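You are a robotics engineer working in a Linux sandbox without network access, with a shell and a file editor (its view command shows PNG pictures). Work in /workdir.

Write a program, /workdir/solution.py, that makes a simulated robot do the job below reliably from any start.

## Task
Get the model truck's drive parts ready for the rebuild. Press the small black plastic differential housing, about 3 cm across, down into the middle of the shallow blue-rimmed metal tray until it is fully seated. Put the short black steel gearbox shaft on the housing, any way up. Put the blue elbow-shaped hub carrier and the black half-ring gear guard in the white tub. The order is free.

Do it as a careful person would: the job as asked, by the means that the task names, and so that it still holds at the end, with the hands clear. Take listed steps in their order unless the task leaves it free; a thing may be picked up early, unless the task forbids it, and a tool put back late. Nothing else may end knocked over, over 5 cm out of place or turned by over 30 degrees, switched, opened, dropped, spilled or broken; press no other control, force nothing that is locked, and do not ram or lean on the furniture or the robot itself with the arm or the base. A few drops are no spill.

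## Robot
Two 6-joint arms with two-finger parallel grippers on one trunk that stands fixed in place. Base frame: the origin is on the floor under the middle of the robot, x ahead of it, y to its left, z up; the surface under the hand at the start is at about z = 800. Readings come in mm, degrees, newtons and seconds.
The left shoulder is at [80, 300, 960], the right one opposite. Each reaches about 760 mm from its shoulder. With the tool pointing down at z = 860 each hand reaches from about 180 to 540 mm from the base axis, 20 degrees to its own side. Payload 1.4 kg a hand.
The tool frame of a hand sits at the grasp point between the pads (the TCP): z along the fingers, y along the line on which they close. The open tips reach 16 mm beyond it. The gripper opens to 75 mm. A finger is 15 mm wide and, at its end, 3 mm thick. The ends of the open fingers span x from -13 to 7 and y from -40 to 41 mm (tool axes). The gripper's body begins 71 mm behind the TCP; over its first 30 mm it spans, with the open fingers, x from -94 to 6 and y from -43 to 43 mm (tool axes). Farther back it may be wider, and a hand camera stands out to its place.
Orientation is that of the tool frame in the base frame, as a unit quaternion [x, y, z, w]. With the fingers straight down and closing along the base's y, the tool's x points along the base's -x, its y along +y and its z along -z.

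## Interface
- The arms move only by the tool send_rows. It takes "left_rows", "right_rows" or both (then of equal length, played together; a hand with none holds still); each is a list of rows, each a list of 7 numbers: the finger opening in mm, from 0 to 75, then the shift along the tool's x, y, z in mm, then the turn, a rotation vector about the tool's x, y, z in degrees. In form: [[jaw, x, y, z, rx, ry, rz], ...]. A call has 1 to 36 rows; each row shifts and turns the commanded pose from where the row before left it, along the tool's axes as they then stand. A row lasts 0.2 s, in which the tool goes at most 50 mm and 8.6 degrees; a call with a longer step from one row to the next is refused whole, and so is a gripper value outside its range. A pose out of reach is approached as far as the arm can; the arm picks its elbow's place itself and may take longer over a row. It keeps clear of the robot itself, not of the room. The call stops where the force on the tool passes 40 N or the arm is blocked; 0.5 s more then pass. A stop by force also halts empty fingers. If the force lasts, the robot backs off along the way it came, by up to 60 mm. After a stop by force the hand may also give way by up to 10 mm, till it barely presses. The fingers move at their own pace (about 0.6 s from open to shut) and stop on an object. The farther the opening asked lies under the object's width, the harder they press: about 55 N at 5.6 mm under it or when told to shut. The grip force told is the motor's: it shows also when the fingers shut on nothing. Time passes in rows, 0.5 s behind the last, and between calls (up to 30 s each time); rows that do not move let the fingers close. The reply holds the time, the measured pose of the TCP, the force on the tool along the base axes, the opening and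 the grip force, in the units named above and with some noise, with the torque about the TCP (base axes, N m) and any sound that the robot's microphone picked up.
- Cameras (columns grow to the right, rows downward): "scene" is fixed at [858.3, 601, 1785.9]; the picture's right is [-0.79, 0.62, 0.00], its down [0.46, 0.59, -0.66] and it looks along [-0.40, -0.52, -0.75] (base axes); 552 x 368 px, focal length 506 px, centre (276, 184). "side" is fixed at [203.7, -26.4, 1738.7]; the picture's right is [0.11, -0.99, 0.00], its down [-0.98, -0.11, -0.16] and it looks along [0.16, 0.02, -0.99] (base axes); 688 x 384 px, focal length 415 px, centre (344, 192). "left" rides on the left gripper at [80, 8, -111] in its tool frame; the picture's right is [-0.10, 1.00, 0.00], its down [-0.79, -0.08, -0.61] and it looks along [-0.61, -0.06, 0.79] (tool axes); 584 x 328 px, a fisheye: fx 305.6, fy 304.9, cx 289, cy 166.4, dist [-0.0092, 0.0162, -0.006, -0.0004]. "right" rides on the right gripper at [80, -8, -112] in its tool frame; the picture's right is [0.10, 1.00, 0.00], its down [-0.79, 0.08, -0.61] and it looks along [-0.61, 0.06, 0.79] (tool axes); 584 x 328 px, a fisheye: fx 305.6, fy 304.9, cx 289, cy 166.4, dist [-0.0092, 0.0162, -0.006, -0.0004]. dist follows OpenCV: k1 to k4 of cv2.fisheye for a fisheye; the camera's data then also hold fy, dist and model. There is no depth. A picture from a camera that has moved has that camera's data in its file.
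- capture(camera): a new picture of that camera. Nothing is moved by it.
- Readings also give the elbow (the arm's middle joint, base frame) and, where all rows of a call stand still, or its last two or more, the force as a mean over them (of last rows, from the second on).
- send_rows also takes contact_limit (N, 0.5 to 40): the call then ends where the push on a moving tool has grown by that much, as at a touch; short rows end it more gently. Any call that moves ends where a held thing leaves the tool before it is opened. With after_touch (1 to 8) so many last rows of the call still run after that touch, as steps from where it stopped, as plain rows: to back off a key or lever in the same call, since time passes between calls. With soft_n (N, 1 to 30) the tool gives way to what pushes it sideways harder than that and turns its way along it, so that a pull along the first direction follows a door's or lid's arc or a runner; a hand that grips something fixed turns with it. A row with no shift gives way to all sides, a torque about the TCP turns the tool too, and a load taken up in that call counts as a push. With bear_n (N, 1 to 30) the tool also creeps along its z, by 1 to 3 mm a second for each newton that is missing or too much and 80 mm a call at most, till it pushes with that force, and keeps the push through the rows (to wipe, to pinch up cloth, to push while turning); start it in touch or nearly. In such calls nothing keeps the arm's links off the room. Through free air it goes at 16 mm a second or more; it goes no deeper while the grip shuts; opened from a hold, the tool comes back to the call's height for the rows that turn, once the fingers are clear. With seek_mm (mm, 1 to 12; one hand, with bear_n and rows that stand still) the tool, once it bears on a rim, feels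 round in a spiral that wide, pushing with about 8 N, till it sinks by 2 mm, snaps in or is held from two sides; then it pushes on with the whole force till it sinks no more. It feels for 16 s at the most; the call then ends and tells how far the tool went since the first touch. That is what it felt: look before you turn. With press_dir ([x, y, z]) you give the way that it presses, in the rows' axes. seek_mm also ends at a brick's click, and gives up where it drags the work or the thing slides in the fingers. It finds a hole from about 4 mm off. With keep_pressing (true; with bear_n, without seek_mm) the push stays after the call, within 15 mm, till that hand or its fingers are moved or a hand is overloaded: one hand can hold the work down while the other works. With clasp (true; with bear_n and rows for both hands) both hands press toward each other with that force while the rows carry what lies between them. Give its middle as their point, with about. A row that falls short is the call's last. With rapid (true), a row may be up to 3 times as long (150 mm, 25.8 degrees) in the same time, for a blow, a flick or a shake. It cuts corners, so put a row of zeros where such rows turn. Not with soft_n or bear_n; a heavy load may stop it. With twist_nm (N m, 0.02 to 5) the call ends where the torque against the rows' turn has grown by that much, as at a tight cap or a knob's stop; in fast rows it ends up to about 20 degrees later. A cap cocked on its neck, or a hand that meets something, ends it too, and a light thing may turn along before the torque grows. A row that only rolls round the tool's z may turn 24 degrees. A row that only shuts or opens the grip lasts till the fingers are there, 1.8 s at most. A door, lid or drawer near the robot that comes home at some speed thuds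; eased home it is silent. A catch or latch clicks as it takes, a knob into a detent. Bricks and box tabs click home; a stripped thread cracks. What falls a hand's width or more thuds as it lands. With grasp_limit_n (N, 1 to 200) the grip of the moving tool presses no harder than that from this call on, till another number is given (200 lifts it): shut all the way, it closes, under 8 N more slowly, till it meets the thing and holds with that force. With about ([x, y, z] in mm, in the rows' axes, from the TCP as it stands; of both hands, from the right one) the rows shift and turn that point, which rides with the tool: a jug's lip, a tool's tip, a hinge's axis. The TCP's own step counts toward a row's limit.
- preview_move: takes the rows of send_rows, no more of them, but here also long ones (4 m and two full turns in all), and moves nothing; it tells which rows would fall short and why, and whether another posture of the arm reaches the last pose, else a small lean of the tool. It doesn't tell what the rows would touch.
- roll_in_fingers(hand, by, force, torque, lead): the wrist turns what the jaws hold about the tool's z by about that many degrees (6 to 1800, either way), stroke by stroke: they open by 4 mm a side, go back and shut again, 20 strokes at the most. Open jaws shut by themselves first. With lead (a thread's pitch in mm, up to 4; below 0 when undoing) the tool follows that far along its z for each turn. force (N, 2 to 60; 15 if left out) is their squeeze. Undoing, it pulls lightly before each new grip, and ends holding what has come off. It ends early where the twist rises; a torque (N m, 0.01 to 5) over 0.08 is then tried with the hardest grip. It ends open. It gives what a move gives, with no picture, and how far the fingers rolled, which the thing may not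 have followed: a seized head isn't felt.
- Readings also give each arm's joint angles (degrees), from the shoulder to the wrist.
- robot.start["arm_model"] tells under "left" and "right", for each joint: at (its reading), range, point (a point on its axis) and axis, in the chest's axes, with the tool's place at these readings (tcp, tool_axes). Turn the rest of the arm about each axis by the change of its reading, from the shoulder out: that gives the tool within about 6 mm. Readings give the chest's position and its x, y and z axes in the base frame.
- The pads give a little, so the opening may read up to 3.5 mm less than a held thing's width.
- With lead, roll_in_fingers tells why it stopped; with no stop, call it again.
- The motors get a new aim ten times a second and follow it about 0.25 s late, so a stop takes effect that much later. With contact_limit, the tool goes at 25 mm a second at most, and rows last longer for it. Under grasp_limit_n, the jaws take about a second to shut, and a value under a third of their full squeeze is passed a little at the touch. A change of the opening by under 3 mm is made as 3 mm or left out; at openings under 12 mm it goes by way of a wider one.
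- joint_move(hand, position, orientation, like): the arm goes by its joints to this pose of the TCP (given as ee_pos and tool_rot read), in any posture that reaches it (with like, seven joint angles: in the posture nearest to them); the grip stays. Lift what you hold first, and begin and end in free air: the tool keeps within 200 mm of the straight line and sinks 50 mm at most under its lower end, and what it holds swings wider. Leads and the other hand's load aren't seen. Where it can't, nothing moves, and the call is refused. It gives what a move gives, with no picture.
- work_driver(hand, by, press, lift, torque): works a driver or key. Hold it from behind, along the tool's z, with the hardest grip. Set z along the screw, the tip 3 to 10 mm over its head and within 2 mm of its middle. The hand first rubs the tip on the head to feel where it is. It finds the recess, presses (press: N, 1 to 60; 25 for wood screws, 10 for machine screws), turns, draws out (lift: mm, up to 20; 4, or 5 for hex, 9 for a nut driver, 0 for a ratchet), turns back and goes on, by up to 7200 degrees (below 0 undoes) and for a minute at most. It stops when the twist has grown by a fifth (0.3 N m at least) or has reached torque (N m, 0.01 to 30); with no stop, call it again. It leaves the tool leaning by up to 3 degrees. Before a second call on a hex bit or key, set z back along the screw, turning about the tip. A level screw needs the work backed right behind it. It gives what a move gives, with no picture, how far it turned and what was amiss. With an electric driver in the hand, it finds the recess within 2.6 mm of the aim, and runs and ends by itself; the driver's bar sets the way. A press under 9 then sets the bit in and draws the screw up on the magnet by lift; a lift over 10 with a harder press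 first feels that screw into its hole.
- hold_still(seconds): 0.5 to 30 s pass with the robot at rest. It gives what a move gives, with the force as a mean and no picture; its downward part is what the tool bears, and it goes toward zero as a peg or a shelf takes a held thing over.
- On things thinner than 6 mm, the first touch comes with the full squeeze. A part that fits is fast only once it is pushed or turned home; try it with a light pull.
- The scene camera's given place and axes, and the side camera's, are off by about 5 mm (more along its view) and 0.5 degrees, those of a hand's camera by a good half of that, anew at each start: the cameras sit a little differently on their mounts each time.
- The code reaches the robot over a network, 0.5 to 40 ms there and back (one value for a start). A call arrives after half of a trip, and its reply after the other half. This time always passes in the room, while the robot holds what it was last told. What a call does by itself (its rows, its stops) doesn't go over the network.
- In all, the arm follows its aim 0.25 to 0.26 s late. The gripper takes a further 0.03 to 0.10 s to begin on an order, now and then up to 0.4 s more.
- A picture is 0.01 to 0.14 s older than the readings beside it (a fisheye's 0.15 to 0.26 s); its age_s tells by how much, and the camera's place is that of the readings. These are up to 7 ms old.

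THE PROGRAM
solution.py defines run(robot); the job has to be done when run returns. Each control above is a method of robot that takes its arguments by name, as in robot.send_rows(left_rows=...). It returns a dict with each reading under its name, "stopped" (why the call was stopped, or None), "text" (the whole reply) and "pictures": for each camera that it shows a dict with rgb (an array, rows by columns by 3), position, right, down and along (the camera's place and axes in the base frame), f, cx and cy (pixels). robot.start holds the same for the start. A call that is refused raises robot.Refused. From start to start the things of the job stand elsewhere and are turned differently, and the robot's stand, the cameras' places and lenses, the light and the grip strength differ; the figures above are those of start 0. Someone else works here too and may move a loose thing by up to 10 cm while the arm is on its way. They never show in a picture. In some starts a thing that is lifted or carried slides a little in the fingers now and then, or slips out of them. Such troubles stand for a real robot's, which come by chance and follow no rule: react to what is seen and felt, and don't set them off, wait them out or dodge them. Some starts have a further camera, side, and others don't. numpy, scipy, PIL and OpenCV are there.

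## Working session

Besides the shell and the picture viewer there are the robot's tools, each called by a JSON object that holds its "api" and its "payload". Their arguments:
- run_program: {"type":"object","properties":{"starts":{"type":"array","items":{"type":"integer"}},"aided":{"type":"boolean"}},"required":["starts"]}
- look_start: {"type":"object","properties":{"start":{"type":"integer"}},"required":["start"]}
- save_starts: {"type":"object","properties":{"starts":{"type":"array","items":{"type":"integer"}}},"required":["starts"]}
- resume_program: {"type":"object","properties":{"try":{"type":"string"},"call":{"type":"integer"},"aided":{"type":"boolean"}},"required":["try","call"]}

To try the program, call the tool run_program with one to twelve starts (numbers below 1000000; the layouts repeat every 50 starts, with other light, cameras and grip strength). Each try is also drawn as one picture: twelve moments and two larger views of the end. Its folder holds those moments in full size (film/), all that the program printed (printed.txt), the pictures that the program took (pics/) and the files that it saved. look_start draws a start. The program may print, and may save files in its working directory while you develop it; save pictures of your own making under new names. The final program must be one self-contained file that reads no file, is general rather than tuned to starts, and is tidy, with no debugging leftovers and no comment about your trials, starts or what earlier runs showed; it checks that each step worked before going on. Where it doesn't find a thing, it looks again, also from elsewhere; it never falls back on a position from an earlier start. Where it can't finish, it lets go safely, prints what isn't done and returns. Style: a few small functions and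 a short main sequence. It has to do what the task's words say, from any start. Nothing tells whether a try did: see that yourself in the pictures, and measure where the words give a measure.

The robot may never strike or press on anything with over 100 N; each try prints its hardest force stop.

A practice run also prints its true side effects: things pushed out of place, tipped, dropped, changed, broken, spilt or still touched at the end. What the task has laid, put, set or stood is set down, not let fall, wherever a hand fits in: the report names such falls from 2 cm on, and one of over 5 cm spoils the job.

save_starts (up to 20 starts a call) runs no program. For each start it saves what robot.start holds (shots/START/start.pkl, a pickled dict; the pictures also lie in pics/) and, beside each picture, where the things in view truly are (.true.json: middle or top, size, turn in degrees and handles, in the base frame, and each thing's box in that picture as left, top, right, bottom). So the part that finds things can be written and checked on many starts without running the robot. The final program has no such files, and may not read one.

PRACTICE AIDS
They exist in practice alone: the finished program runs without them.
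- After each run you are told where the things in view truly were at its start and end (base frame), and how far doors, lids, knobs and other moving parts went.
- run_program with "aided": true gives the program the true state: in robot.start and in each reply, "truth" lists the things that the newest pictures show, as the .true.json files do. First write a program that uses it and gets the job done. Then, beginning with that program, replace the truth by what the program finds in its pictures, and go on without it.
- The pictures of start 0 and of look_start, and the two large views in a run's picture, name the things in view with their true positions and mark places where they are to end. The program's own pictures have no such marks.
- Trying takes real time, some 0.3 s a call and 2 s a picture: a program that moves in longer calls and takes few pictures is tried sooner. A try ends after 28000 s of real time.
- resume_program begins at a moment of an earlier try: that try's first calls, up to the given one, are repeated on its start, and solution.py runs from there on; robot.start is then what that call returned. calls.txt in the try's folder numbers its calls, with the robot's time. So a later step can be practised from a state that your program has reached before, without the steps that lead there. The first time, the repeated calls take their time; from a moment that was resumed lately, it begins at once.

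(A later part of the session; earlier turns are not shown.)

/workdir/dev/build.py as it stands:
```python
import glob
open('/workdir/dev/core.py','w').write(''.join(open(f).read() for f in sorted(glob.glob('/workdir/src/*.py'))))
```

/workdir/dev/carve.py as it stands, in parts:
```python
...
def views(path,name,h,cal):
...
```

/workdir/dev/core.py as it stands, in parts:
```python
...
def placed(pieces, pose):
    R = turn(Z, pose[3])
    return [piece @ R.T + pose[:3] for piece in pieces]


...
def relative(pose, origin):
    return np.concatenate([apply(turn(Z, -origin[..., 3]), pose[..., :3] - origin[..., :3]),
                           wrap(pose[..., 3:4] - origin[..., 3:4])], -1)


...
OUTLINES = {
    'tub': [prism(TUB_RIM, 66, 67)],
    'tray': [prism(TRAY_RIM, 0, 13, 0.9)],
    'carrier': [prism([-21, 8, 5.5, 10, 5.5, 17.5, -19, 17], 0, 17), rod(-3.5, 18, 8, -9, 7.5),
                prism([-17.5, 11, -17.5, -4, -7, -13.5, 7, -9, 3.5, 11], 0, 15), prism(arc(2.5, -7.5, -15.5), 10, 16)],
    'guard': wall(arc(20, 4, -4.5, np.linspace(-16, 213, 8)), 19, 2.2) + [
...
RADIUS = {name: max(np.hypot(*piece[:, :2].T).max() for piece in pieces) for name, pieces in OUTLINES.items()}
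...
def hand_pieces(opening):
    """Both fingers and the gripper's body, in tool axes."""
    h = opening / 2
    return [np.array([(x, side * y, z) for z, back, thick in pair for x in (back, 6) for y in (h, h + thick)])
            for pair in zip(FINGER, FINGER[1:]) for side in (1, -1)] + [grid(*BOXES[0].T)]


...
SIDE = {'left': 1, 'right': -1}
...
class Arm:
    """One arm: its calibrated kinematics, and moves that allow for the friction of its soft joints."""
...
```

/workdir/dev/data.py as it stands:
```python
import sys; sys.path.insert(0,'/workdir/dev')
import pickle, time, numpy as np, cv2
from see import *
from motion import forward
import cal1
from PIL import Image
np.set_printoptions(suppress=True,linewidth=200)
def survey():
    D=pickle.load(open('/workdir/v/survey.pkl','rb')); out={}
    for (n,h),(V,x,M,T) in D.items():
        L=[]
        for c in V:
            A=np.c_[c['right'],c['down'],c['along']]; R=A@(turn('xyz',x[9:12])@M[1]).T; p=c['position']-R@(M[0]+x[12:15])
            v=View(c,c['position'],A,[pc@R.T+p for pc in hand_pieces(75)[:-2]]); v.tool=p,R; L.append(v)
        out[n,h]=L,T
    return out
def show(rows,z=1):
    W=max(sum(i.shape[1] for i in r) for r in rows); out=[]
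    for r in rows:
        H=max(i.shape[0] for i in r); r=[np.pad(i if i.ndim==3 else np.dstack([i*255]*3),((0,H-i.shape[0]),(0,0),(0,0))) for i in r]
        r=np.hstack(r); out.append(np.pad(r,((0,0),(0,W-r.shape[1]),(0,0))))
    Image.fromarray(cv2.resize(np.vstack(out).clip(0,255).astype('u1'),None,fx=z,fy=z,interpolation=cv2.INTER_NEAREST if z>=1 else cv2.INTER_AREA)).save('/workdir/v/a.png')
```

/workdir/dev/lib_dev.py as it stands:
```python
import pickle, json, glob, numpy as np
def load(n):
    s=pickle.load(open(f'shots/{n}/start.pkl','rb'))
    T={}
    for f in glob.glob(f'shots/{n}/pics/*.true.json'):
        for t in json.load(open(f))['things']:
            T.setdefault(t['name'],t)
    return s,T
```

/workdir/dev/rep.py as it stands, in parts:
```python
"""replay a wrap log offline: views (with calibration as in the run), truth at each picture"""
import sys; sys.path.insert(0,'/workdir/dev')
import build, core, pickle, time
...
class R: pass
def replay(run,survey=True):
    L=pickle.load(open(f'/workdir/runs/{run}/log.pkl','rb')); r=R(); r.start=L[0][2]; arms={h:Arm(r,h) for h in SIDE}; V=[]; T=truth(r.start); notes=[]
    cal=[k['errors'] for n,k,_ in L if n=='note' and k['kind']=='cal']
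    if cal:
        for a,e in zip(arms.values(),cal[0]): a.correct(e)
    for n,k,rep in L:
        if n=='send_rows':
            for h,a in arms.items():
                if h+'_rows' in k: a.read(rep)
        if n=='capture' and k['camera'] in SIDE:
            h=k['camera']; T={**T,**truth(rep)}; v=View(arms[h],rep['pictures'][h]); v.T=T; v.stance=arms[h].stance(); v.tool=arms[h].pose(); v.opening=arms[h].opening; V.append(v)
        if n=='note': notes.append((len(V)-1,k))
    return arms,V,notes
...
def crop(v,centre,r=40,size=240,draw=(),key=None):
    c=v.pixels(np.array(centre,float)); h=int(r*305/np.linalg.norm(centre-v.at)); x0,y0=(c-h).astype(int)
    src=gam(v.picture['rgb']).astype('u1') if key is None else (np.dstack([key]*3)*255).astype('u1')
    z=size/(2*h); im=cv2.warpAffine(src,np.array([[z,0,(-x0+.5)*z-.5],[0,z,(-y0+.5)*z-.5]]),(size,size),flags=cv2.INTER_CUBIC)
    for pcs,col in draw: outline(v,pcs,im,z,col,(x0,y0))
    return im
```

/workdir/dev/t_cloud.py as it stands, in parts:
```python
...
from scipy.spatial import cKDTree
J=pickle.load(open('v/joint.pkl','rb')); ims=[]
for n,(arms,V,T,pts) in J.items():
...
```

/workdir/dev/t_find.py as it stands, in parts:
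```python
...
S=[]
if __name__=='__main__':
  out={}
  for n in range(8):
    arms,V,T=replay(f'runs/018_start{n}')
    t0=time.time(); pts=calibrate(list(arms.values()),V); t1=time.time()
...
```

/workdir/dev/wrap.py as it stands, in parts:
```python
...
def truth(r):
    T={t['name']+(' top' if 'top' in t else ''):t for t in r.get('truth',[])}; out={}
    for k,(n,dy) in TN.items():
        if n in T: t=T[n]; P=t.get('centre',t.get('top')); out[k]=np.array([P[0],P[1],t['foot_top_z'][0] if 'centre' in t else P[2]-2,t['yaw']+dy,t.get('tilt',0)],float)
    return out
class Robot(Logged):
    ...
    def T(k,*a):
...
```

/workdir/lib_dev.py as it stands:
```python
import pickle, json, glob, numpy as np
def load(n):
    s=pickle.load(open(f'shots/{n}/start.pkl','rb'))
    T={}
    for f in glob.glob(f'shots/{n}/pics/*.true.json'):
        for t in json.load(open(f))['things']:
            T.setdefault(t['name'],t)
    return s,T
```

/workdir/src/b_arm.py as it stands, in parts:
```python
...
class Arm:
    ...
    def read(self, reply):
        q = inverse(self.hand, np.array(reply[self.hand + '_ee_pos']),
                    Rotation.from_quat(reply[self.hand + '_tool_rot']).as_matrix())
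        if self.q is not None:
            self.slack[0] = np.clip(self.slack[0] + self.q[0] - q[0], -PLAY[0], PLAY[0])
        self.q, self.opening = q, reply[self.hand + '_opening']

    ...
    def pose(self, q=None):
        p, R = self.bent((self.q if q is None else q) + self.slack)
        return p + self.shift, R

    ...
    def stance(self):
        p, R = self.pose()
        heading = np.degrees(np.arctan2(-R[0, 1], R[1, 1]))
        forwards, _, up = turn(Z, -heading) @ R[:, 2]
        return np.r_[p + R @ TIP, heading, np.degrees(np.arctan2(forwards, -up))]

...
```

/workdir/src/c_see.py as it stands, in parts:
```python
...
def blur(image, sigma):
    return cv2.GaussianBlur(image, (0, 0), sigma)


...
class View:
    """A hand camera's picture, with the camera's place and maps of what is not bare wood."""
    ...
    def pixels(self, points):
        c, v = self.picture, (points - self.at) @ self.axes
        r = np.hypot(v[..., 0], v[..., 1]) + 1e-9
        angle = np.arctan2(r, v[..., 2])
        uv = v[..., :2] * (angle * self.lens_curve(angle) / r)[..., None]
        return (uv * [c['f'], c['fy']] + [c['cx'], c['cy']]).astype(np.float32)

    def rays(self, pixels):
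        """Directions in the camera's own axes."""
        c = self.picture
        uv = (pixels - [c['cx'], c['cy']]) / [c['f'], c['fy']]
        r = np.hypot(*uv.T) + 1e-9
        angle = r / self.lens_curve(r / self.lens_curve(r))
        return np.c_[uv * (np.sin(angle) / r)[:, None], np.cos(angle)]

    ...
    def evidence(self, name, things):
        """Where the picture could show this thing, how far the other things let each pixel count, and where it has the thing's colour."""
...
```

{"api": "run_program", "payload": {"starts": [2], "aided": true}}

```text
start 2: the program ran to its end; ended at 758 s after 371 calls; force stops 0; side effects: none; picture: runs/021_start2/film.png
truly, at the start (base frame, mm): differential housing middle [356.0, 207.0, 806.0], turned 151.0 degrees; blue parts tray top [489.0, 49.0, 802.0], turned 144.0 degrees; gearbox shaft middle [249.0, -86.0, 805.0], turned 48.0 degrees; blue hub carrier middle [219.0, 28.0, 808.0], turned 137.0 degrees; screw tub middle [492.0, -93.0, 834.0], turned 52.0 degrees; gear guard middle [567.0, 177.0, 810.0], turned 97.0 degrees; 8 mm socket screw middle [515.0, 324.0, 804.0], turned -90.0 degrees; swollen battery pack middle [525.0, -300.0, 815.0], turned -85.0 degrees; wire offcut middle [530.0, 265.0, 804.0], turned -90.0 degrees; front right wheel hub middle [517.0, 409.0, 854.0], turned to 0.0 degrees (shut 0.0, open 360.0); outer pack socket middle [576.0, 308.0, 806.0], turned -16.0 degrees; wire offcut middle [570.0, 246.0, 804.0], turned -90.0 degrees; black battery lead middle [593.0, 386.0, 852.0]; red battery lead middle [599.0, 384.0, 853.0]; slanted shim middle [625.0, 360.0, 804.0], turned -108.0 degrees; wide wedge shim middle [631.0, 343.0, 804.0], turned -90.0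 degrees
truly, at the end (base frame, mm): differential housing middle [483.0, 47.0, 808.0], turned -90.0 degrees; blue parts tray top [489.0, 49.0, 802.0], turned 144.0 degrees; gearbox shaft middle [249.0, -86.0, 805.0], turned 48.0 degrees; blue hub carrier middle [358.0, -3.0, 808.0], turned 94.0 degrees; screw tub middle [492.0, -93.0, 834.0], turned 52.0 degrees; gear guard middle [497.0, -77.0, 814.0], turned 52.0 degrees; front right wheel hub middle [517.0, 409.0, 854.0], turned to 0.0 degrees (shut 0.0, open 360.0); 8 mm socket screw middle [515.0, 324.0, 804.0], turned -90.0 degrees; swollen battery pack middle [525.0, -300.0, 815.0], turned -85.0 degrees; wire offcut middle [512.0, 511.0, 804.0], turned -90.0 degrees; wire offcut middle [530.0, 265.0, 804.0], turned -90.0 degrees; 12 mm socket screw middle [512.0, 567.0, 804.0], turned -90.0 degrees; black battery lead middle [593.0, 386.0, 852.0]; red battery lead middle [599.0, 384.0, 853.0]; black power lead middle [594.0, 484.0, 873.0]; red power lead middle [599.0, 477.0, 877.0]
truly, parts that move: front right wheel hub turns from 0 (shut) to 360 (open) degrees: 0 at the start, 0 to 0 on the way, 0 at the end; steering wheel turns from -35 (shut) to 35 (open) degrees: -0 at the start, -0 to -0 on the way, -0 at the end; transmitter power switch slides from 0 (shut) to 8 (open) mm: 0 at the start, 0 to 0 on the way, 0 at the end; throttle trigger slides from 0 (shut) to 12 (open) mm: -0 at the start, -0 to -0 on the way, -0 at the end; outer battery door turns from 0 (shut) to 90 (open) degrees: 90 at the start, 90 to 90 on the way, 90 at the end
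410.0]), (0.71, [186.0, 107.0, 814.0, 306.0])]
c222 p77 search housing [(0.32, [477.0, 45.0, 802.0, 409.0]), (0.54, [766.0, -370.0, 804.0, 243.0])]
cannot see the housing
c222 p77 search housing [(0.49, [774.0, 27.0, 809.0, 240.0]), (0.49, [651.0, 202.0, 808.0, 156.0])]
c232 p82 search housing [(0.54, [743.0, -355.0, 813.0, 269.0]), (0.58, [660.0, -354.0, 812.0, 376.0])]
c243 p87 search housing [(0.31, [478.0, 45.0, 801.0, 409.0]), (0.55, [658.0, -355.0, 810.0, 377.0])]
cannot see the housing
c243 p87 search housing [(0.49, [774.0, 27.0, 809.0, 240.0]), (0.49, [651.0, 202.0, 808.0, 156.0])]
c253 p92 search housing [(0.34, [478.0, 45.0, 802.0, 410.0]), (0.42, [181.0, -56.0, 802.0, 459.0])]
c264 p97 search housing [(0.34, [477.0, 45.0, 802.0, 410.0]), (0.55, [754.0, -368.0, 804.0, 431.0])]
cannot see the housing
c264 p97 search housing [(0.49, [774.0, 27.0, 809.0, 240.0]), (0.49, [651.0, 202.0, 808.0, 156.0])]
c274 p102 search housing [(0.57, [737.0, -359.0, 812.0, 428.0]), (0.57, [481.0, 197.0, 815.0, 529.0])]
c285 p107 search housing [(0.32, [477.0, 46.0, 801.0, 221.0]), (0.56, [760.0, -368.0, 804.0, 255.0])]
cannot see the housing
c285 p107 search housing [(0.49, [774.0, 27.0, 809.0, 240.0]), (0.49, [651.0, 202.0, 808.0, 156.0])]
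c295 p112 search housing [(0.32, [477.0, 47.0, 802.0, 221.0]), (0.59, [194.0, 104.0, 818.0, 265.0])]
c306 p117 search housing [(0.32, [478.0, 47.0, 801.0, 220.0]), (0.56, [763.0, -370.0, 802.0, 258.0])]
cannot see the housing
c306 p117 search housing [(0.49, [774.0, 27.0, 809.0, 240.0]), (0.49, [651.0, 202.0, 808.0, 156.0])]
c316 p122 search housing [(0.53, [731.0, -357.0, 812.0, 446.0]), (0.62, [654.0, -353.0, 814.0, 392.0])]
c327 p127 search housing [(0.32, [478.0, 45.0, 802.0, 410.0]), (0.56, [654.0, -353.0, 813.0, 374.0])]
cannot see the housing
c327 p127 search housing [(0.49, [774.0, 27.0, 809.0, 240.0]), (0.49, [651.0, 202.0, 808.0, 156.0])]
c337 p132 search housing [(0.33, [477.0, 47.0, 802.0, 222.0]), (0.61, [190.0, 106.0, 814.0, 263.0])]
c348 p137 search housing [(0.33, [477.0, 47.0, 803.0, 222.0]), (0.55, [762.0, -366.0, 806.0, 256.0])]
cannot see the housing
c348 p137 search housing [(0.49, [774.0, 27.0, 809.0, 240.0]), (0.49, [651.0, 202.0, 808.0, 156.0])]
c358 p142 search housing [(0.56, [746.0, -361.0, 811.0, 257.0]), (0.58, [480.0, 196.0, 815.0, 525.0])]
c369 p147 search housing [(0.31, [477.0, 46.0, 802.0, 223.0]), (0.55, [755.0, -365.0, 808.0, 259.0])]
cannot see the housing
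calls 371 pics 148 t 758.3 real 1073
```

```bash
cd /workdir; head -75 runs/021_start2/printed.txt | cut -c1-200
```

```text
c52 p23 survey 3521 
   tub [491.2 -92.3 800.  -14.7] err [-0.8  0.7 -0.   0. ] tilt 0 
   tray [485.9  50.1 800.2 504.3] err [-3.1  1.1  0.2  0.3] tilt 0 
   carrier [216.8  29.  803.8 137.4] err [-2.2  1.   3.8  0.4] tilt 0 
   guard [564.5 178.6 798.9  92.2] err [-2.5  1.6 -1.1 -4.8] tilt 0 
   housing [353.6 208.  800.9 464.5] err [-2.4  1.   0.9 -1.5] tilt 0 
   shaft [247.  -86.1 802.  346.7] err [-2.  -0.1  2.  -3.3] tilt 0
c52 p23 PLAN guard 2.7 left [-16.   -4.5  13.5 270.    2. ] 27 tub [ 0. 18.  9. 60.]
c55 p24  refit guard d [-1.  -0.4 -0.   4.2] s 0.27 1 err [-3.5  1.2 -1.1 -0.6] tilt 0
c57 p25  refit guard d [ 0.1 -0.1 -0.2 -0.7] s 0.30 2 err [-3.4  1.1 -1.3 -1.3] tilt 0
c68 p25  unsettled [   0.     0.5   -1.8 -360.    -0.1]
c69 p25  gripped 5.0
c71 p26  refit guard d [ 3.   1.9  0.4 -9.4] s 0.55 1 err [  0.2   4.2  -1.7 -15.6] tilt 1
c71 p26  load None
c73 p27  refit tub d [-0.5  0.   0.1  0.5] s 0.14 1 err [-1.3  0.8  0.1  0. ] tilt 0
c82 p27  released guard rel [15.7  5.9  4.   0. ] tilt 0.0
c83 p27 PLAN carrier 4.7 right [ -7.  13.   8. 270.  24.] 10 tub [-12.   0.  21. 120.]
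c86 p28  refit carrier d [ 0.  -0.1 -0.5  1.8] s 0.15 1 err [-2.1  0.8  3.3  2.2] tilt 0
c88 p29  refit carrier d [ 0.3  0.9 -1.4 -0.4] s 0.15 2 err [-1.8  1.7  1.9  1.8] tilt 0
c92 p29  gripped 25.5
c94 p30  refit carrier d [ 1.4  4.  -0.2 -2.5] s 0.14 1 err [-1.1  4.1  0.8 -0.6] tilt 0
c94 p30  load [ 4.   1.6 -0.2 -2.5]
c96 p31  refit tub d [ 1.8 -0.4 -0.3 -1.3] s 0.42 1 err [ 0.4  0.4 -0.2  0. ] tilt 0
the tub is not where it was
c96 p31 search tub [(0.48, [507.0, -94.0, 790.0, 47.0]), (0.65, [831.0, -352.0, 814.0, 69.0])]
c106 p36 search tub [(0.21, [491.0, -91.0, 800.0, 5.0]), (0.64, [848.0, -363.0, 803.0, -48.0])]
c106 p36 PLAN carrier 4.1 right [ -9.3  16.6   8.2 -87.5  24. ] 10 tub [ -6.   0.  21. 160.]
c108 p37  refit tub d [ 0.4 -0.5 -0.3 -0.4] s 0.48 1 err [-0.8  0.4  0.6  0. ] tilt 0
the tub is not where it was
c108 p37 search tub [(0.55, [509.0, -83.0, 777.0, 11.0]), (0.82, [228.0, 363.0, 820.0, -39.0])]
c118 p42 search tub [(0.22, [491.0, -91.0, 799.0, -3.0]), (0.64, [822.0, -351.0, 810.0, -42.0])]
c118 p42 PLAN carrier 4.2 right [ -9.3  16.6   8.2 -87.5  24. ] 10 tub [ -6.   0.  21. 160.]
c120 p43  refit tub d [-0.1 -0.7 -0.3  0.9] s 0.49 1 err [-1.4  0.2  0.9  0. ] tilt 0
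the tub is not where it was
c120 p43 search tub [(0.55, [509.0, -83.0, 775.0, -8.0]), (0.79, [747.0, -225.0, 807.0, -72.0])]
c130 p48 search tub [(0.22, [491.0, -91.0, 799.0, -18.0]), (0.62, [824.0, -353.0, 808.0, 46.0])]
c130 p48 PLAN carrier 4.1 right [ -9.3  16.6   8.2 -87.5  24. ] 10 tub [ -6.   0.  21. 160.]
c132 p49  refit tub d [ 0.1  0.2 -0.4 -2.7] s 0.49 1 err [-1.1  0.9  0.7  0. ] tilt 0
the tub is not where it was
c132 p49 search tub [(0.54, [511.0, -87.0, 775.0, -22.0]), (0.79, [220.0, 379.0, 819.0, -1.0])]
c142 p54 search tub [(0.2, [491.0, -91.0, 799.0, -9.0]), (0.64, [830.0, -355.0, 807.0, 19.0])]
c142 p54 PLAN carrier 4.1 right [ -9.3  16.6   8.2 -87.5  24. ] 10 tub [ -6.   0.  21. 140.]
c144 p55  refit tub d [ 0.2  0.  -0.3 -2.1] s 0.49 1 err [-0.9  0.6  0.9  0. ] tilt 0
the tub is not where it was
c144 p55 search tub [(0.58, [520.0, -90.0, 773.0, -22.0]), (0.6, [458.0, -270.0, 799.0, 21.0])]
c154 p60 search tub [(0.22, [491.0, -91.0, 799.0, -18.0]), (0.65, [830.0, -354.0, 808.0, 81.0])]
c154 p60 PLAN housing 5.3 right [ -9.3  16.6   8.2 -87.5  24. ] 10 None [360.   0. 801.  90.]
c164 p60  released carrier rel [-11.6 161.    0.   42. ] tilt 0.0
c166 p61  refit carrier d [-1.  -1.6 -0.3  3.9] s 0.13 1 err [ 1.   1.4  0.7 -0.1] tilt 0
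c166 p61 PLAN housing 2.9 left [  0.    1.5   5.  180.   14.3] 20 tray [ 0.  0.  2. 80.]
c169 p62  refit housing d [ 0.8 -1.6 -0.1  1.3] s 0.13 1 err [-1.6 -0.7  0.8 -0.1] tilt 0
c171 p63  refit housing d [ 0.2 -0.4 -0.6 -0. ] s 0.14 2 err [-1.4 -1.1  0.3 -0.1] tilt 0
c178 p63  gripped 13.8
c180 p64  refit housing d [ 0.5 -2.6 -0.  -0.2] s 0.20 1 err [-0.4 -3.4  0.9 -1.3] tilt 3
c180 p64  load [  2.6  -0.2  -0.  359.8]
c182 p65  refit tray d [-0.6 -0.3  0.3 -0.4] s 0.12 1 err [-3.7  0.8  0.5 -0.2] tilt 0
c184 p66  refit tray d [ 0.  -0.2 -0.2 -0.1] s 0.12 2 err [-3.7  0.6  0.3 -0.3] tilt 0
c196 p66  pressed 17 [1.8, 0.2, 16.7]
c199 p66  released housing rel [ 3.7  5.1  2.  81. ] tilt 0.0
c201 p67  refit housing d [0. 0. 0. 0.] s 1.00 0 err [ 2.3  2.6  0.3 -1.3] tilt 0
the housing is not where it was
c201 p67 search housing [(0.49, [774.0, 27.0, 809.0, 240.0]), (0.49, [651.0, 202.0, 808.0, 156.0])]
c211 p72 search housing [(0.33, [477.0, 45.0, 802.0, 410.0]), (0.71, [186.0, 107.0, 814.0, 306.0])]
c222 p77 search housing [(0.32, [477.0, 45.0, 802.0, 409.0]), (0.54, [766.0, -370.0, 804.0, 243.0])]
cannot see the housing
c222 p77 search housing [(0.49, [774.0, 27.0, 809.0, 240.0]), (0.49, [651.0, 202.0, 808.0, 156.0])]
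c232 p82 search housing [(0.54, [743.0, -355.0, 813.0, 269.0]), (0.58, [660.0, -354.0, 812.0, 376.0])]
c243 p87 search housing [(0.31, [478.0, 45.0, 801.0, 409.0]), (0.55, [658.0, -355.0, 810.0, 377.0])]
cannot see the housing
c243 p87 search housing [(0.49, [774.0, 27.0, 809.0, 240.0]), (0.49, [651.0, 202.0, 808.0, 156.0])]
c253 p92 search housing [(0.34, [478.0, 45.0, 802.0, 410.0]), (0.42, [181.0, -56.0, 802.0, 459.0])]
c264 p97 search housing [(0.34, [477.0, 45.0, 802.0, 410.0]), (0.55, [754.0, -368.0, 804.0, 431.0])]
cannot see the housing
c264 p97 search housing [(0.49, [774.0, 27.0, 809.0, 240.0]), (0.49, [651.0, 202.0, 808.0, 156.0])]
c274 p102 search housing [(0.57, [737.0, -359.0, 812.0, 428.0]), (0.57, [481.0, 197.0, 815.0, 529.0])]
```

View /workdir/runs/021_start2/film.png

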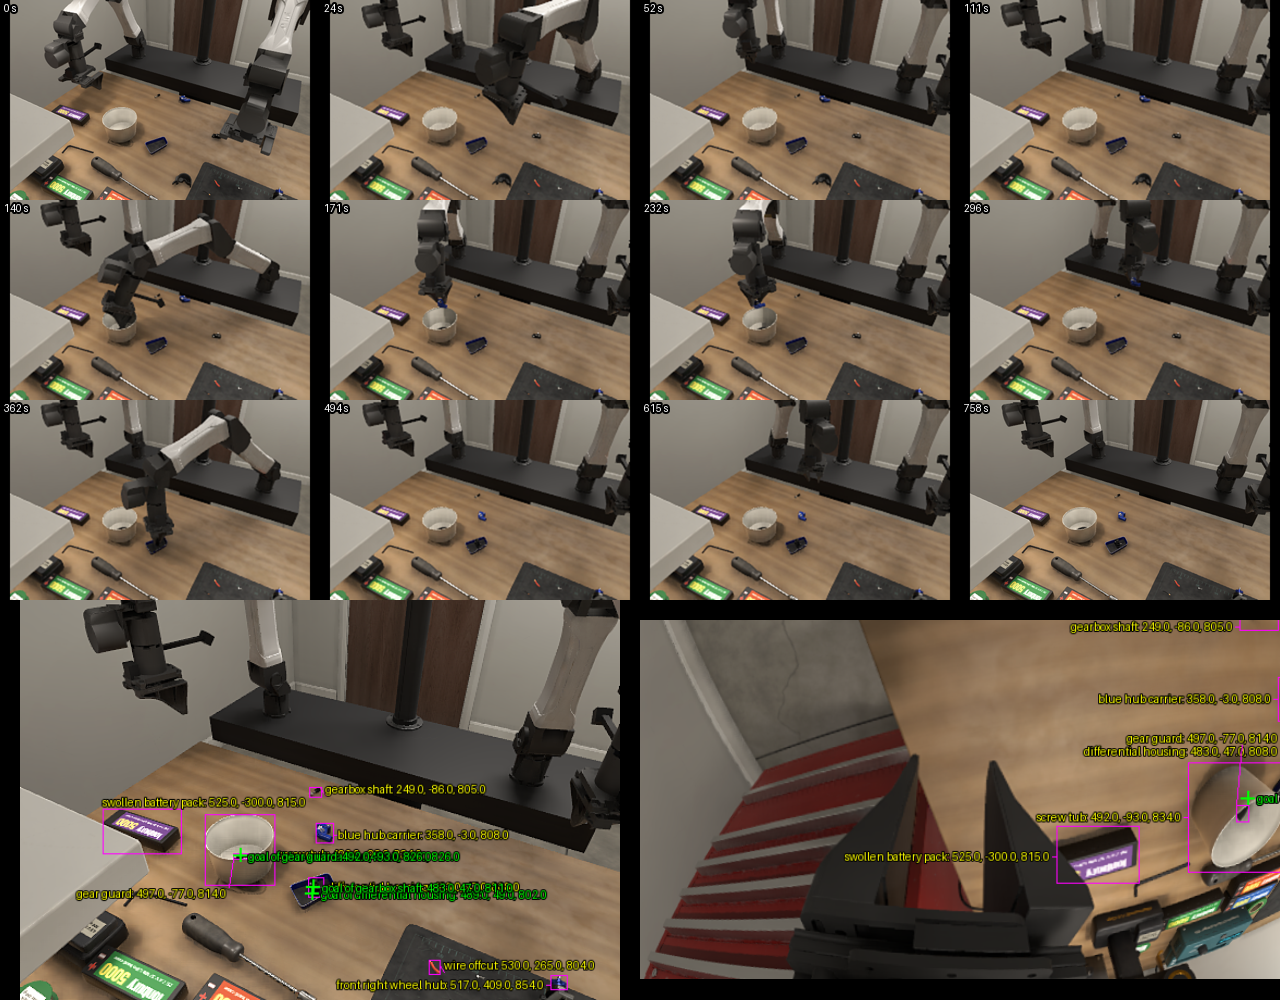

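```bash
cd /workdir; cat > dev/refits.py <<'E'
from rep import *
def refits(run,pics,size=210,nc=6):
    arms,V,N=replay(run); rows=[[],[]]; things={}; out=[]
    for i,k in N:
        if k['kind']=='survey': things=dict(k['things'])
        if k['kind']!='refit': continue
        name,p,v=k['name'],k['pose'],V[i]
        if i in pics:
            c=np.vstack(placed(OUTLINES[name],p)).mean(0); r=RADIUS[name]*1.25+8
            ev=v.evidence(name,{n:q for n,q in things.items() if n in('tub','tray')})
            a=crop(v,c,r,size); cv2.putText(a,str(i),(2,14),0,.5,(255,0,0))
            out.append(np.vstack([a,crop(v,c,r,size,[(placed(OUTLINES[name],p),(255,0,0))],key=ev[...,0]*ev[...,1]+.5*(1-ev[...,1]))]))
        things[name]=p
    show([out[i:i+nc] for i in range(0,len(out),nc)])
if __name__=='__main__': refits(sys.argv[1],eval(sys.argv[2]),*map(int,sys.argv[3:]))
E
python dev/refits.py 021_start2 "[24,25,26,27,29,30,31,63,64,65,66,67]"
```

```text
(no output)
```

View /workdir/v/a.png

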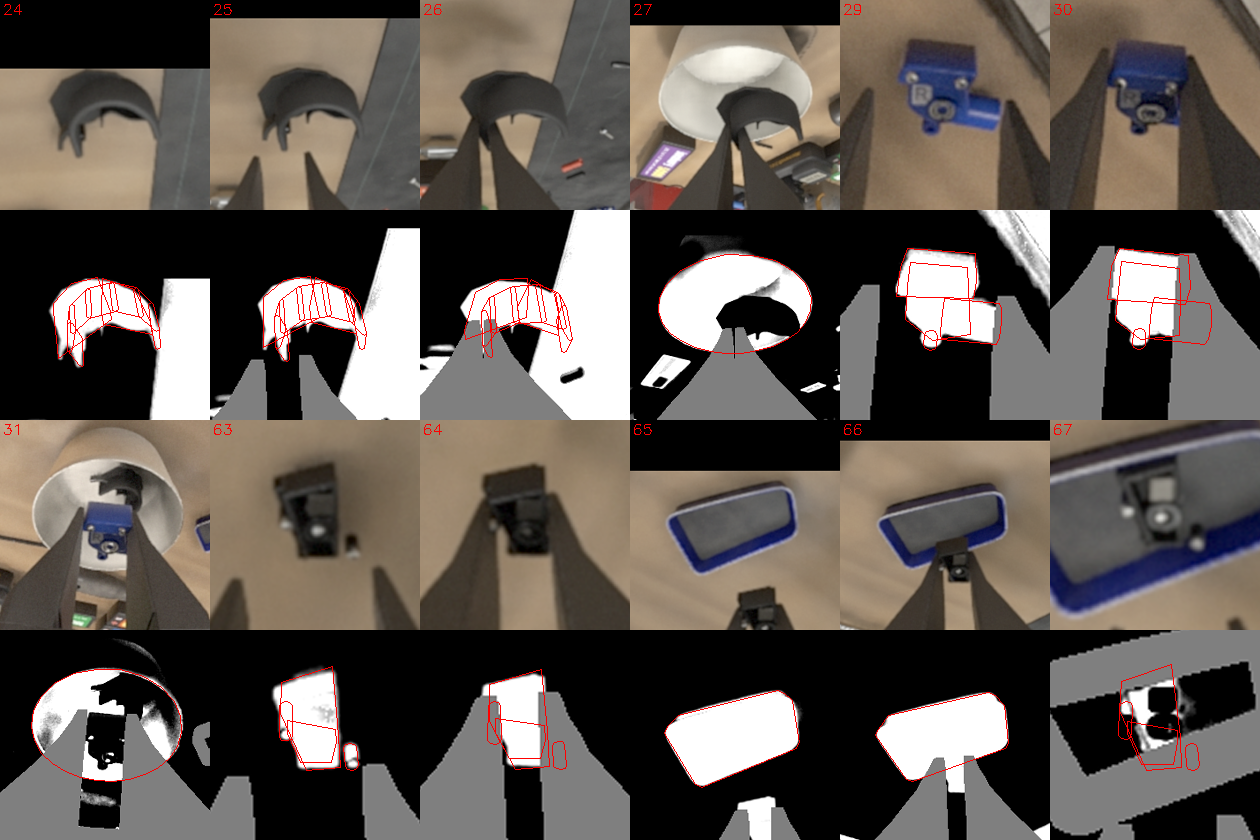

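```bash
cd /workdir; python - <<'E'
import sys; sys.path.insert(0,'/workdir/dev')
from rep import *
arms,V,N=replay('021_start2')
for i in (62,63,64,65,66,67):
    v=V[i]; t=v.T['housing']; print(i,v.stance,t,'rel to stance',relative(t[:4]+[-2,1,0,0],v.stance[:4]), v.T['tray'])
print([k['errors'] for i,k in N if k['kind']=='cal'][0])
L=pickle.load(open('runs/021_start2/log.pkl','rb')); L=[l for l in L if l[0]!='note']
a=arms['left']
for j in range(183,201):
    n,k,r=L[j]
    if n=='send_rows': a.read(r); print(j,len(k.get('left_rows',[])),a.stance(),r['left_force'],a.opening,truth(r).get('housing'))
E
```

```text
62 [340.9 214.2 876.9 -75.2  20. ] [356. 207. 800. 106.   0.] rel to stance [   9.3   11.   -76.9 -178.8] [489.  49. 800. 144.   0.]
63 [351.4 206.2 831.  -74.4  19.7] [356. 207. 800. 106.   0.] rel to stance [  -1.1    3.   -31.  -179.6] [489.  49. 800. 144.   0.]
64 [351.6 206.8 838.  -74.1  20.2] [354. 208. 832. 107.   3.] rel to stance [  -2.1    1.    -6.  -178.9] [489.  49. 800. 144.   0.]
65 [474.6  55.5 877.7  44.5  19.9] [ 474.   55.  874. -134.    1.] rel to stance [  -1.4    2.2   -3.7 -178.5] [489.  49. 800. 144.   0.]
66 [480.9  49.7 835.1  44.1  20. ] [ 481.   49.  832. -134.    2.] rel to stance [  -1.2    1.6   -3.1 -178.1] [489.  49. 800. 144.   0.]
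67 [479.2  49.6 854.4  43.7  20.1] [ 483.   47.  802. -135.    0.] rel to stance [   0.2   -2.4  -52.4 -178.7] [489.  49. 800. 144.   0.]
[[ 0.1 -0.1  0.1  0.2  0.3  1.7 -1.1  0.5  0.6  0.1 -0.4 -0.1 -2.5  2.3 -1.5]
 [-0.2 -0.   0.4  0.8  0.7 -3.6  1.1 -0.5 -0.6  0.2  0.  -0.1 -0.6  2.1 -3. ]]
183 4 [483.4  46.9 813.   43.9  19.8] [0.7, -0.9, 1.7] 13.5 [ 483.   47.  809. -135.    2.]
184 1 [483.5  47.  810.3  43.8  19.9] [0.5, -1.3, -1.4] 13.5 [ 483.   47.  806. -135.    2.]
185 1 [483.1  47.7 811.1  43.8  19.9] [-1.2, 1.4, -1.7] 13.5 [ 483.   47.  807. -135.    2.]
186 1 [483.7  47.2 811.5  43.8  20. ] [0.5, -0.5, -1.4] 13.5 [ 483.   47.  807. -135.    2.]
187 1 [483.7  47.2 811.7  43.8  20. ] [1.4, 0.1, -1.7] 13.5 [ 483.   47.  807. -135.    2.]
188 1 [485.   46.5 814.8  43.7  20. ] [0.0, 0.6, -2.1] 13.5 [ 485.   46.  811. -135.    2.]
189 1 [485.1  46.3 815.   43.8  20. ] [7.1, -4.0, -1.8] 13.5 [ 485.   46.  811. -135.    2.]
190 1 [483.9  46.9 813.8  44.1  20. ] [-4.3, 3.3, -0.7] 13.5 [ 483.   46.  810. -135.    2.]
191 1 [486.1  46.3 808.9  43.8  20.3] [-6.9, 5.1, 0.9] 13.5 [ 486.   46.  806. -135.    1.]
192 1 [485.5  47.  807.3  43.9  20.4] [0.8, -0.7, 1.4] 13.5 [ 485.   46.  804. -135.    1.]
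193 1 [484.8  46.7 807.   43.7  20.2] [-1.3, 1.2, 0.9] 13.5 [ 485.   47.  804. -135.    2.]
194 13 [482.   47.7 801.9  43.8  19.8] [1.8, 0.2, 16.7] 13.5 [ 483.   47.  802. -135.    1.]
195 10 [483.6  47.1 805.1  43.8  20.2] [-2.1, 3.2, 2.0] 13.5 [ 483.   47.  802. -135.    1.]
196 3 [483.6  46.8 805.4  43.8  20.1] [2.6, -0.9, 1.6] 21.5 [ 483.   47.  802. -135.    0.]
197 7 [479.2  49.6 854.4  43.7  20.1] [0.2, 0.0, -1.6] 21.5 [ 483.   47.  802. -135.    0.]
199 18 [302.  -10.8 942.7 -14.7   5.7] [-0.1, 0.1, -1.4] 21.5 [ 483.   47.  802. -135.    0.]
```

```bash
cd /workdir; python - <<'E'
import sys; sys.path.insert(0,'/workdir/dev')
from rep import *
arms,V,N=replay('021_start2')
c=np.array([484,48,806.])
ims=[crop(V[i],c,42,250) for i in range(67,78) if 20<V[i].pixels(c)[1]<310 and 20<V[i].pixels(c)[0]<560]
show([ims[:5],ims[5:10]])
v=V[67]; u=v.pixels(c).astype(int); print(v.picture['rgb'][u[1]-24:u[1]+30:3,u[0]-30:u[0]+30:3].max(2)); print(v.picture['rgb'][u[1]-24:u[1]+36:3,u[0]-28])
E
```

```text
[[ 82  65  45  25  21  18  18  24  25  25  23  33  53  88 112 125 118  90  80  68]
 [ 13  15  20  25  25  25  25  41  67  93 113 110  97  68  60  59  55  56  57  58]
 [ 29  28  29  41  83 108 125 114  85  58  26  14  10  11  51  52  54  55  54  56]
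 [ 71 109 131 124 106  51  24  12   8   7   9  18  26  30  49  52  53  54  54  54]
 [113  75  57  52  47  14  10  12  28  32  33  24  11  27  44  49  51  52  53  55]
 [ 52  53  51  51  51  33  38  34  31  23  75  85  94  56  36  44  47  51  52  54]
 [ 50  51  48  48  50  45  34   9  22  24 100 110 111  59  34  39  43  47  50  53]
 [ 48  47  49  49  50  44  19  19  11  20 103 109 108  57  35  35  40  45  48  52]
 [ 51  49  48  48  51  42  15  33   5   7  59  60  62  31  41  36  39  44  47  48]
 [ 53  51  51  51  52  59 103  60  12   9  53  74  65  60  31  41  42  43  42  43]
 [ 54  54  55  53  52  54 138  74  28  38  57 147  60  64  51  42  43  42  39  37]
 [ 52  53  52  53  50  51  52  48  30  34  55 124  39  64  51  38  33  34  32  33]
 [ 53  53  52  51  54  53  53  53  32  26  37  41  52  33  33  30   4  11  25  25]
 [ 58  55  55  55  57  58  58  59  37  32   6   1   3   3  27  21  11  19  22  26]
 [ 57  58  57  60  60  60  57  54  46  27  22  16  17  16  27  23 104  72  26  28]
 [ 57  57  58  59  59  57  57  54  50  40  39  32  31  30  28  25  57  56  30  32]
 [ 54  57  56  55  51  51  50  49  45  37  37  38  37  37  35  34  35  36  39  42]
 [ 50  49  48  49  45  46  46  41  42  45  45  45  43  44  43  43  46  54  94 103]]
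[[ 71  58  44]
 [ 15  11  10]
 [ 29  21  26]
 [101  96  97]
 [ 81  80  87]
 [ 53  52  51]
 [ 51  50  49]
 [ 47  47  47]
 [ 49  49  49]
 [ 53  52  52]
 [ 54  54  53]
 [ 54  53  53]
 [ 54  53  53]
 [ 56  55  53]
 [ 58  57  56]
 [ 57  56  54]
 [ 57  55  53]
 [ 50  48  47]
 [ 41  41  40]
 [ 32  32  41]]
```

View /workdir/v/a.png

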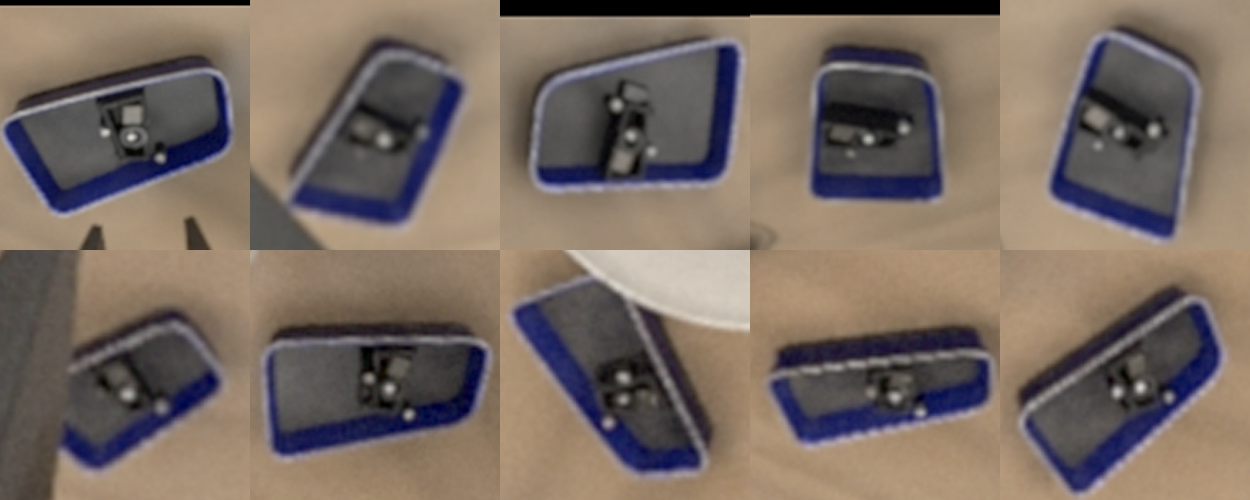

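```bash
cd /workdir; cat dev/learn.py; python - <<'E'
import sys; sys.path.insert(0,'/workdir/dev')
from rep import *
rows=[]
for run in ('018_start0','018_start5'):
    arms,V,N=replay(run); row=[]
    for h in SIDE:
        vs=[v for v in V if v.hand==h]; v=vs[0]; p,Rm=v.tool
        cov=np.percentile([u.maps['cover'] for u in vs],30,axis=0)
        for s in (1,-1):
            row.append(crop(v,p+Rm@[0,s*40,2],24,300,[([pc@Rm.T+p for pc in hand_pieces(75)],(255,0,0))],key=cov))
    rows.append(row)
show(rows)
arms,V,N=replay('021_start2'); v=V[31]; c=v.pixels(np.array([492,-93,867.])).astype(int)
s=blur(v.picture['rgb'].astype('f4'),1.5); w=s[...,0]/s[...,2]/arms['right'].warmth
print((100*w[c[1]-150:c[1]+130:14,c[0]-160:c[0]+160:12]).astype(int))
E
```

```text
from vox import *
from see import prism
def rod(x0,x1,r,z=5,y=0):
    c=circle(r,y,z,8); return np.array([(x,*p) for x in (x0,x1) for p in c])
def wall(pts,high,t=1.1):
    pts=np.reshape(pts,(-1,2))
    return [prism(np.r_[circle(t,*a,4),circle(t,*b,4)],0,high) for a,b in zip(pts,pts[1:])]
MODELS={
 'housing':('differential housing',-45,24,[-10,-3.5,14,-6,14,6,-10,4, 12, -16,-3,-8,-5,-8,5,-16,4, 5, -11,-7,7,13, 2,7,7,13],
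     lambda w:[prism(w[:8],0,w[8]),prism(w[9:17],0,w[17]),prism(circle(1.7,*w[18:20],6),*w[20:22]),prism(circle(1.7,*w[22:24],6),*w[24:26])]),
 'shaft':('gearbox shaft',-58,24,[-13,-2,5,-15,16,2,10,13,5,0],lambda w:[rod(*w[0:3],y=w[9]),rod(*w[3:6],y=w[9]),rod(*w[6:9],y=w[9])]),
 'guard':('gear guard',0,38,[-18,-16,-20,-2,-16,11,-6,19,6,18,17,9,24,-7, 19, -24,-20,-22,8,-10,21,2,20,2,2, 4, 2,20,16,11,23,-8,2,2, 4, -19,-16,-19,8,-2,14,-2,0,-12,-16, 8],
     lambda w:wall(w[:14],w[14])+[prism(w[15:25],0,w[25]),prism(w[26:34],0,w[34]),prism(w[35:45],0,w[45])]),
 'carrier':('blue hub carrier',0,32,[-19,10,4,12,4,17,-19,17,16, -16,11,-15,-2,-6,-12,2,-9,3,11,15, -4,19,5,7,-9, -5,-14,16],
     lambda w:[prism(w[:8],0,w[8]),prism(w[9:19],0,w[19]),rod(*w[20:25]),prism(circle(2.5,*w[25:27],6),10,w[27])]),
 'tray':('blue parts tray top',0,48,[-30,-20,30,-12,30,14,-30,22,12,0.9],lambda w:[prism(w[:8],0,w[8],w[9])]),
}
def learn(key,w0=None,iters=6,maxd=400):
    name,dyaw,rad,w,f=MODELS[key]; w=np.array(w if w0 is None else w0,float); wi=w.copy()
    ss=sets(name,rad,maxd); P=[]
    for s in ss: s[3][3]+=dyaw; P.append([Patch(v,'cover',s[3][:3]+[0,0,8],rad) for v in s[2]])
    poses=np.array([s[3]+[0,0,2,0] for s in ss]); true=np.array([s[3] for s in ss])
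    sig=np.full(len(w),3.); h=np.full(len(w),.5)
    if key=='tray': sig[:8]=20; sig[9]=.1; h[9]=.02
    def res(w): 
        pcs=f(w); return np.concatenate([((p.draw(placed(pcs,pose))-p.seen)*p.free).ravel() for pp,pose in zip(P,poses) for p in pp]+[(w-wi)/sig*4])
    for it in range(iters):
        poses=np.array([fit(pp,f(w),np.r_[pose[:3],t[3]],(20,20,20,.05),3) for pp,pose,t in zip(P,poses,true)])
        d=poses-true; loc=np.array([turn('z',-t[3])@k[:3] for k,t in zip(d,true)])
        m=loc.mean(0)*[1,1,0]
        poses[:,:3]-=[turn('z',t[3])@m for t in true]
        for k in range(2):
            e=res(w); J=np.array([(res(w+d)-res(w-d))/(2*d.sum()) for d in np.diag(h)]); w+=np.linalg.solve(J@J.T,-J@e)
        print(round(e@e),m.round(1),end=' ')
    print('\n',key,w.round(1).tolist())
    rows=[[],[]]
    al=sorted([(-p.scale,i,j) for i,pp in enumerate(P) for j,p in enumerate(pp)])[:8]
    for _,i,j in al:
        p=P[i][j]; im=cv2.remap(ss[i][2][j].picture['rgb'],cv2.resize(ss[i][2][j].pixels(p.points),(220,220)),None,cv2.INTER_CUBIC); im=(255*(im/255)**.65).astype('u1')
        for pc in placed(f(w),poses[i]):
            v=(pc-p.at)@p.axes; uv=((v[:,:2]/v[:,2:]*p.f+p.half)+.5)*220/(2*p.half+1)
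            cv2.polylines(im,[cv2.convexHull(uv.astype(np.int32))],True,(255,0,0),1)
        rows[0].append(im); rows[1].append(cv2.resize(.5+(p.seen-p.draw(placed(f(w),poses[i])))/2,(220,220)))
    pickle.dump((w,[(s[0],s[1]) for s in ss],poses,true),open(f'v/model_{key}.pkl','wb'))
    return rows
if __name__=='__main__':
    rows=[]
    for k in sys.argv[1:]: rows+=learn(k,iters=4)
    show(rows)
[]
```

View /workdir/v/a.png

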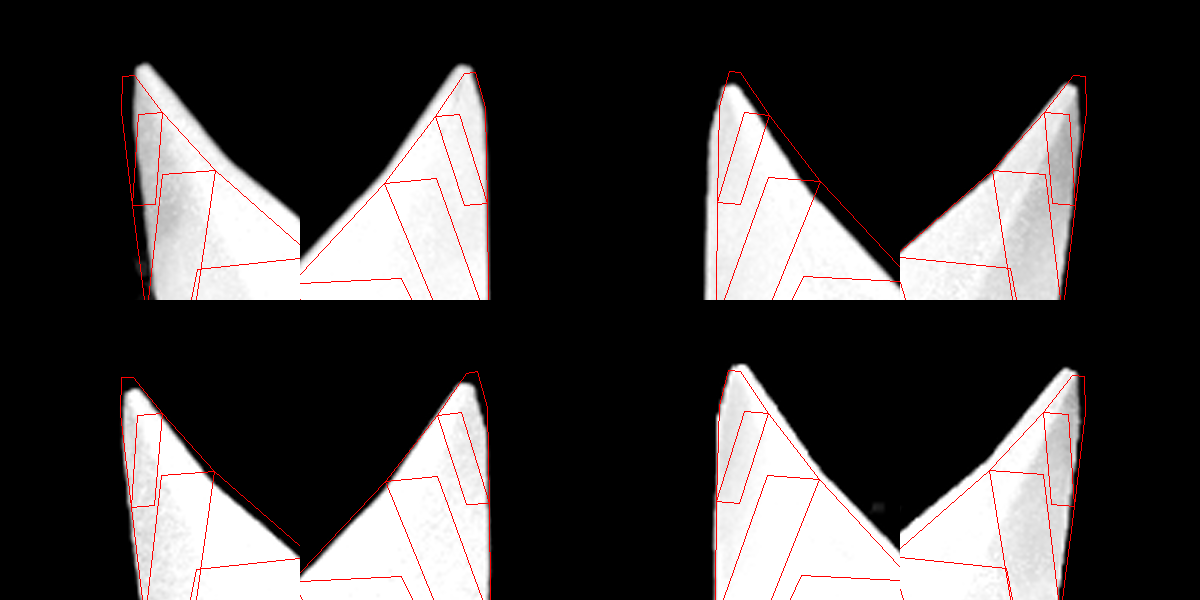

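```bash
cd /workdir; cat > dev/t_tips.py <<'E'
from rep import *
from lib_dev import load
from scipy.optimize import least_squares
np.set_printoptions(precision=2)
def tips(views,arm,FT=np.array([[5,38,14.],[5,-38,14]])):
    covered=np.percentile([v.maps['cover'] for v in views],20,axis=0)>.5
    px=np.argwhere(cv2.morphologyEx(covered.astype('u1'),cv2.MORPH_OPEN,np.ones((3,3))))[:,::-1]
    v=views[0]; p,Rm=v.tool
    return np.array([np.average(px,0,(np.hypot(*(px-e).T)<22)*np.exp((e[1]-px[:,1]).clip(-99,99)/3)) for e in v.pixels(FT@Rm.T+p)])
D=[]
for n in range(40):
    s,_=load(n); r=R(); r.start=s
    for h in SIDE:
        a=Arm(r,h); v=View(a,s['pictures'][h]); v.tool=a.pose(); D.append((a,v.rays(tips([v],a)),s[h+'_opening']))
def res(w,a,rays,shift=0):
    d=(np.array([w,w*[1,-1,1]])-a.lens-shift)@a.lens_axes; return (d/np.linalg.norm(d,axis=1,keepdims=True)-rays)[:,:2].ravel()*305
w=least_squares(lambda w:np.concatenate([res(w,a,r) for a,r,_ in D]),[5,38,14.],loss='soft_l1',f_scale=4).x; print(w,np.unique([d[2] for d in D]),D[0][0].lens,D[1][0].lens)
S=[least_squares(lambda s:res(w,a,r,s),np.zeros(3)) for a,r,_ in D]
X_=np.array([np.r_[s.x,np.abs(s.fun).max()] for s in S]); ok=X_[:,3]<1
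print(ok.sum(),X_[ok].mean(0),X_[ok].std(0),np.median(X_[ok],0)); print(X_[0::2][ok[0::2]].mean(0),X_[1::2][ok[1::2]].mean(0))
J=pickle.load(open('v/joint.pkl','rb'))
for n in range(8):
    arms,V,N=replay(f'018_start{n}')
    for i,h in enumerate(SIDE):
        a=arms[h]; vs=[v for v in V if v.hand==h]; r=vs[0].rays(tips(vs,a)); b=J[n][0][h]
        a.lens_axes=b.lens_axes; s=least_squares(lambda s:res(w,a,r,s),np.zeros(3))
        print(n,h,s.x,np.abs(s.fun).max().round(2),'start',X_[2*n+i],'sfm',b.lens-b.mount[0])
E
python dev/t_tips.py
```

```text
[ 4.64 39.38 13.26] [74.9 75.  75.1] [  80.72    8.12 -111.44] [  80.49   -8.06 -111.7 ]
79 [ 0.05  0.32 -0.02  0.26] [2.57 1.92 2.82 0.18] [ 0.19  0.15 -0.31  0.21]
[ 0.47  0.34 -0.21  0.25] [-0.36  0.3   0.18  0.26]
0 left [-2.61 -0.98  3.48] 0.44 start [-3.7  -1.08  2.59  0.45] sfm [-2.98 -0.96  2.39]
0 right [1.4  1.39 0.18] 0.35 start [1.45 1.27 0.74 0.16] sfm [ 1.31  1.96 -2.5 ]
1 left [ 2.61 -0.05 -0.04] 0.03 start [ 3.43 -0.13  0.31  0.21] sfm [ 2.22  0.63 -1.37]
1 right [ 1.79 -2.96  5.13] 0.3 start [ 1.37 -3.09  5.08  0.7 ] sfm [ 1.32 -3.03  4.81]
2 left [-2.2   1.75 -0.12] 0.28 start [-2.91  1.77 -0.77  0.26] sfm [-2.33  2.18 -0.44]
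2 right [0.33 1.44 0.  ] 0.11 start [0.41 1.57 0.16 0.01] sfm [ 0.19  1.87 -1.92]
3 left [ 1.   -2.18  1.76] 0.31 start [ 0.62 -1.84  1.07  0.47] sfm [ 0.17 -1.81  0.1 ]
3 right [-0.49  1.44  0.26] 0.15 start [-1.38  1.56  0.48  0.04] sfm [-0.53  1.13 -0.15]
4 left [0.85 1.43 0.12] 0.44 start [ 0.78  1.42 -0.38  0.49] sfm [ 0.62  1.4  -2.83]
4 right [-4.67  0.17 -0.02] 0.13 start [-4.95 -0.09 -0.32  0.23] sfm [-4.43 -0.14 -3.58]
5 left [0.85 0.28 1.93] 0.56 start [0.72 0.22 1.8  0.32] sfm [0.52 0.59 1.33]
5 right [-2.13  0.28  1.57] 0.03 start [-2.53  0.76  1.52  0.16] sfm [-3.22  0.75 -0.63]
6 left [-2.87 -1.1   1.52] 0.36 start [-3.33 -1.96  1.09  0.12] sfm [-1.53 -2.06  3.42]
6 right [ 0.63 -0.23 -0.75] 0.16 start [ 0.31 -0.35 -1.01  0.1 ] sfm [ 0.13 -0.04 -3.51]
7 left [ 1.97 -0.93  2.67] 0.42 start [ 1.94 -1.49  2.43  0.35] sfm [ 0.69 -0.62  0.88]
7 right [-1.99 -0.65 -1.11] 0.07 start [-2.05 -0.86 -1.12  0.15] sfm [-2.12 -0.44 -2.46]
```

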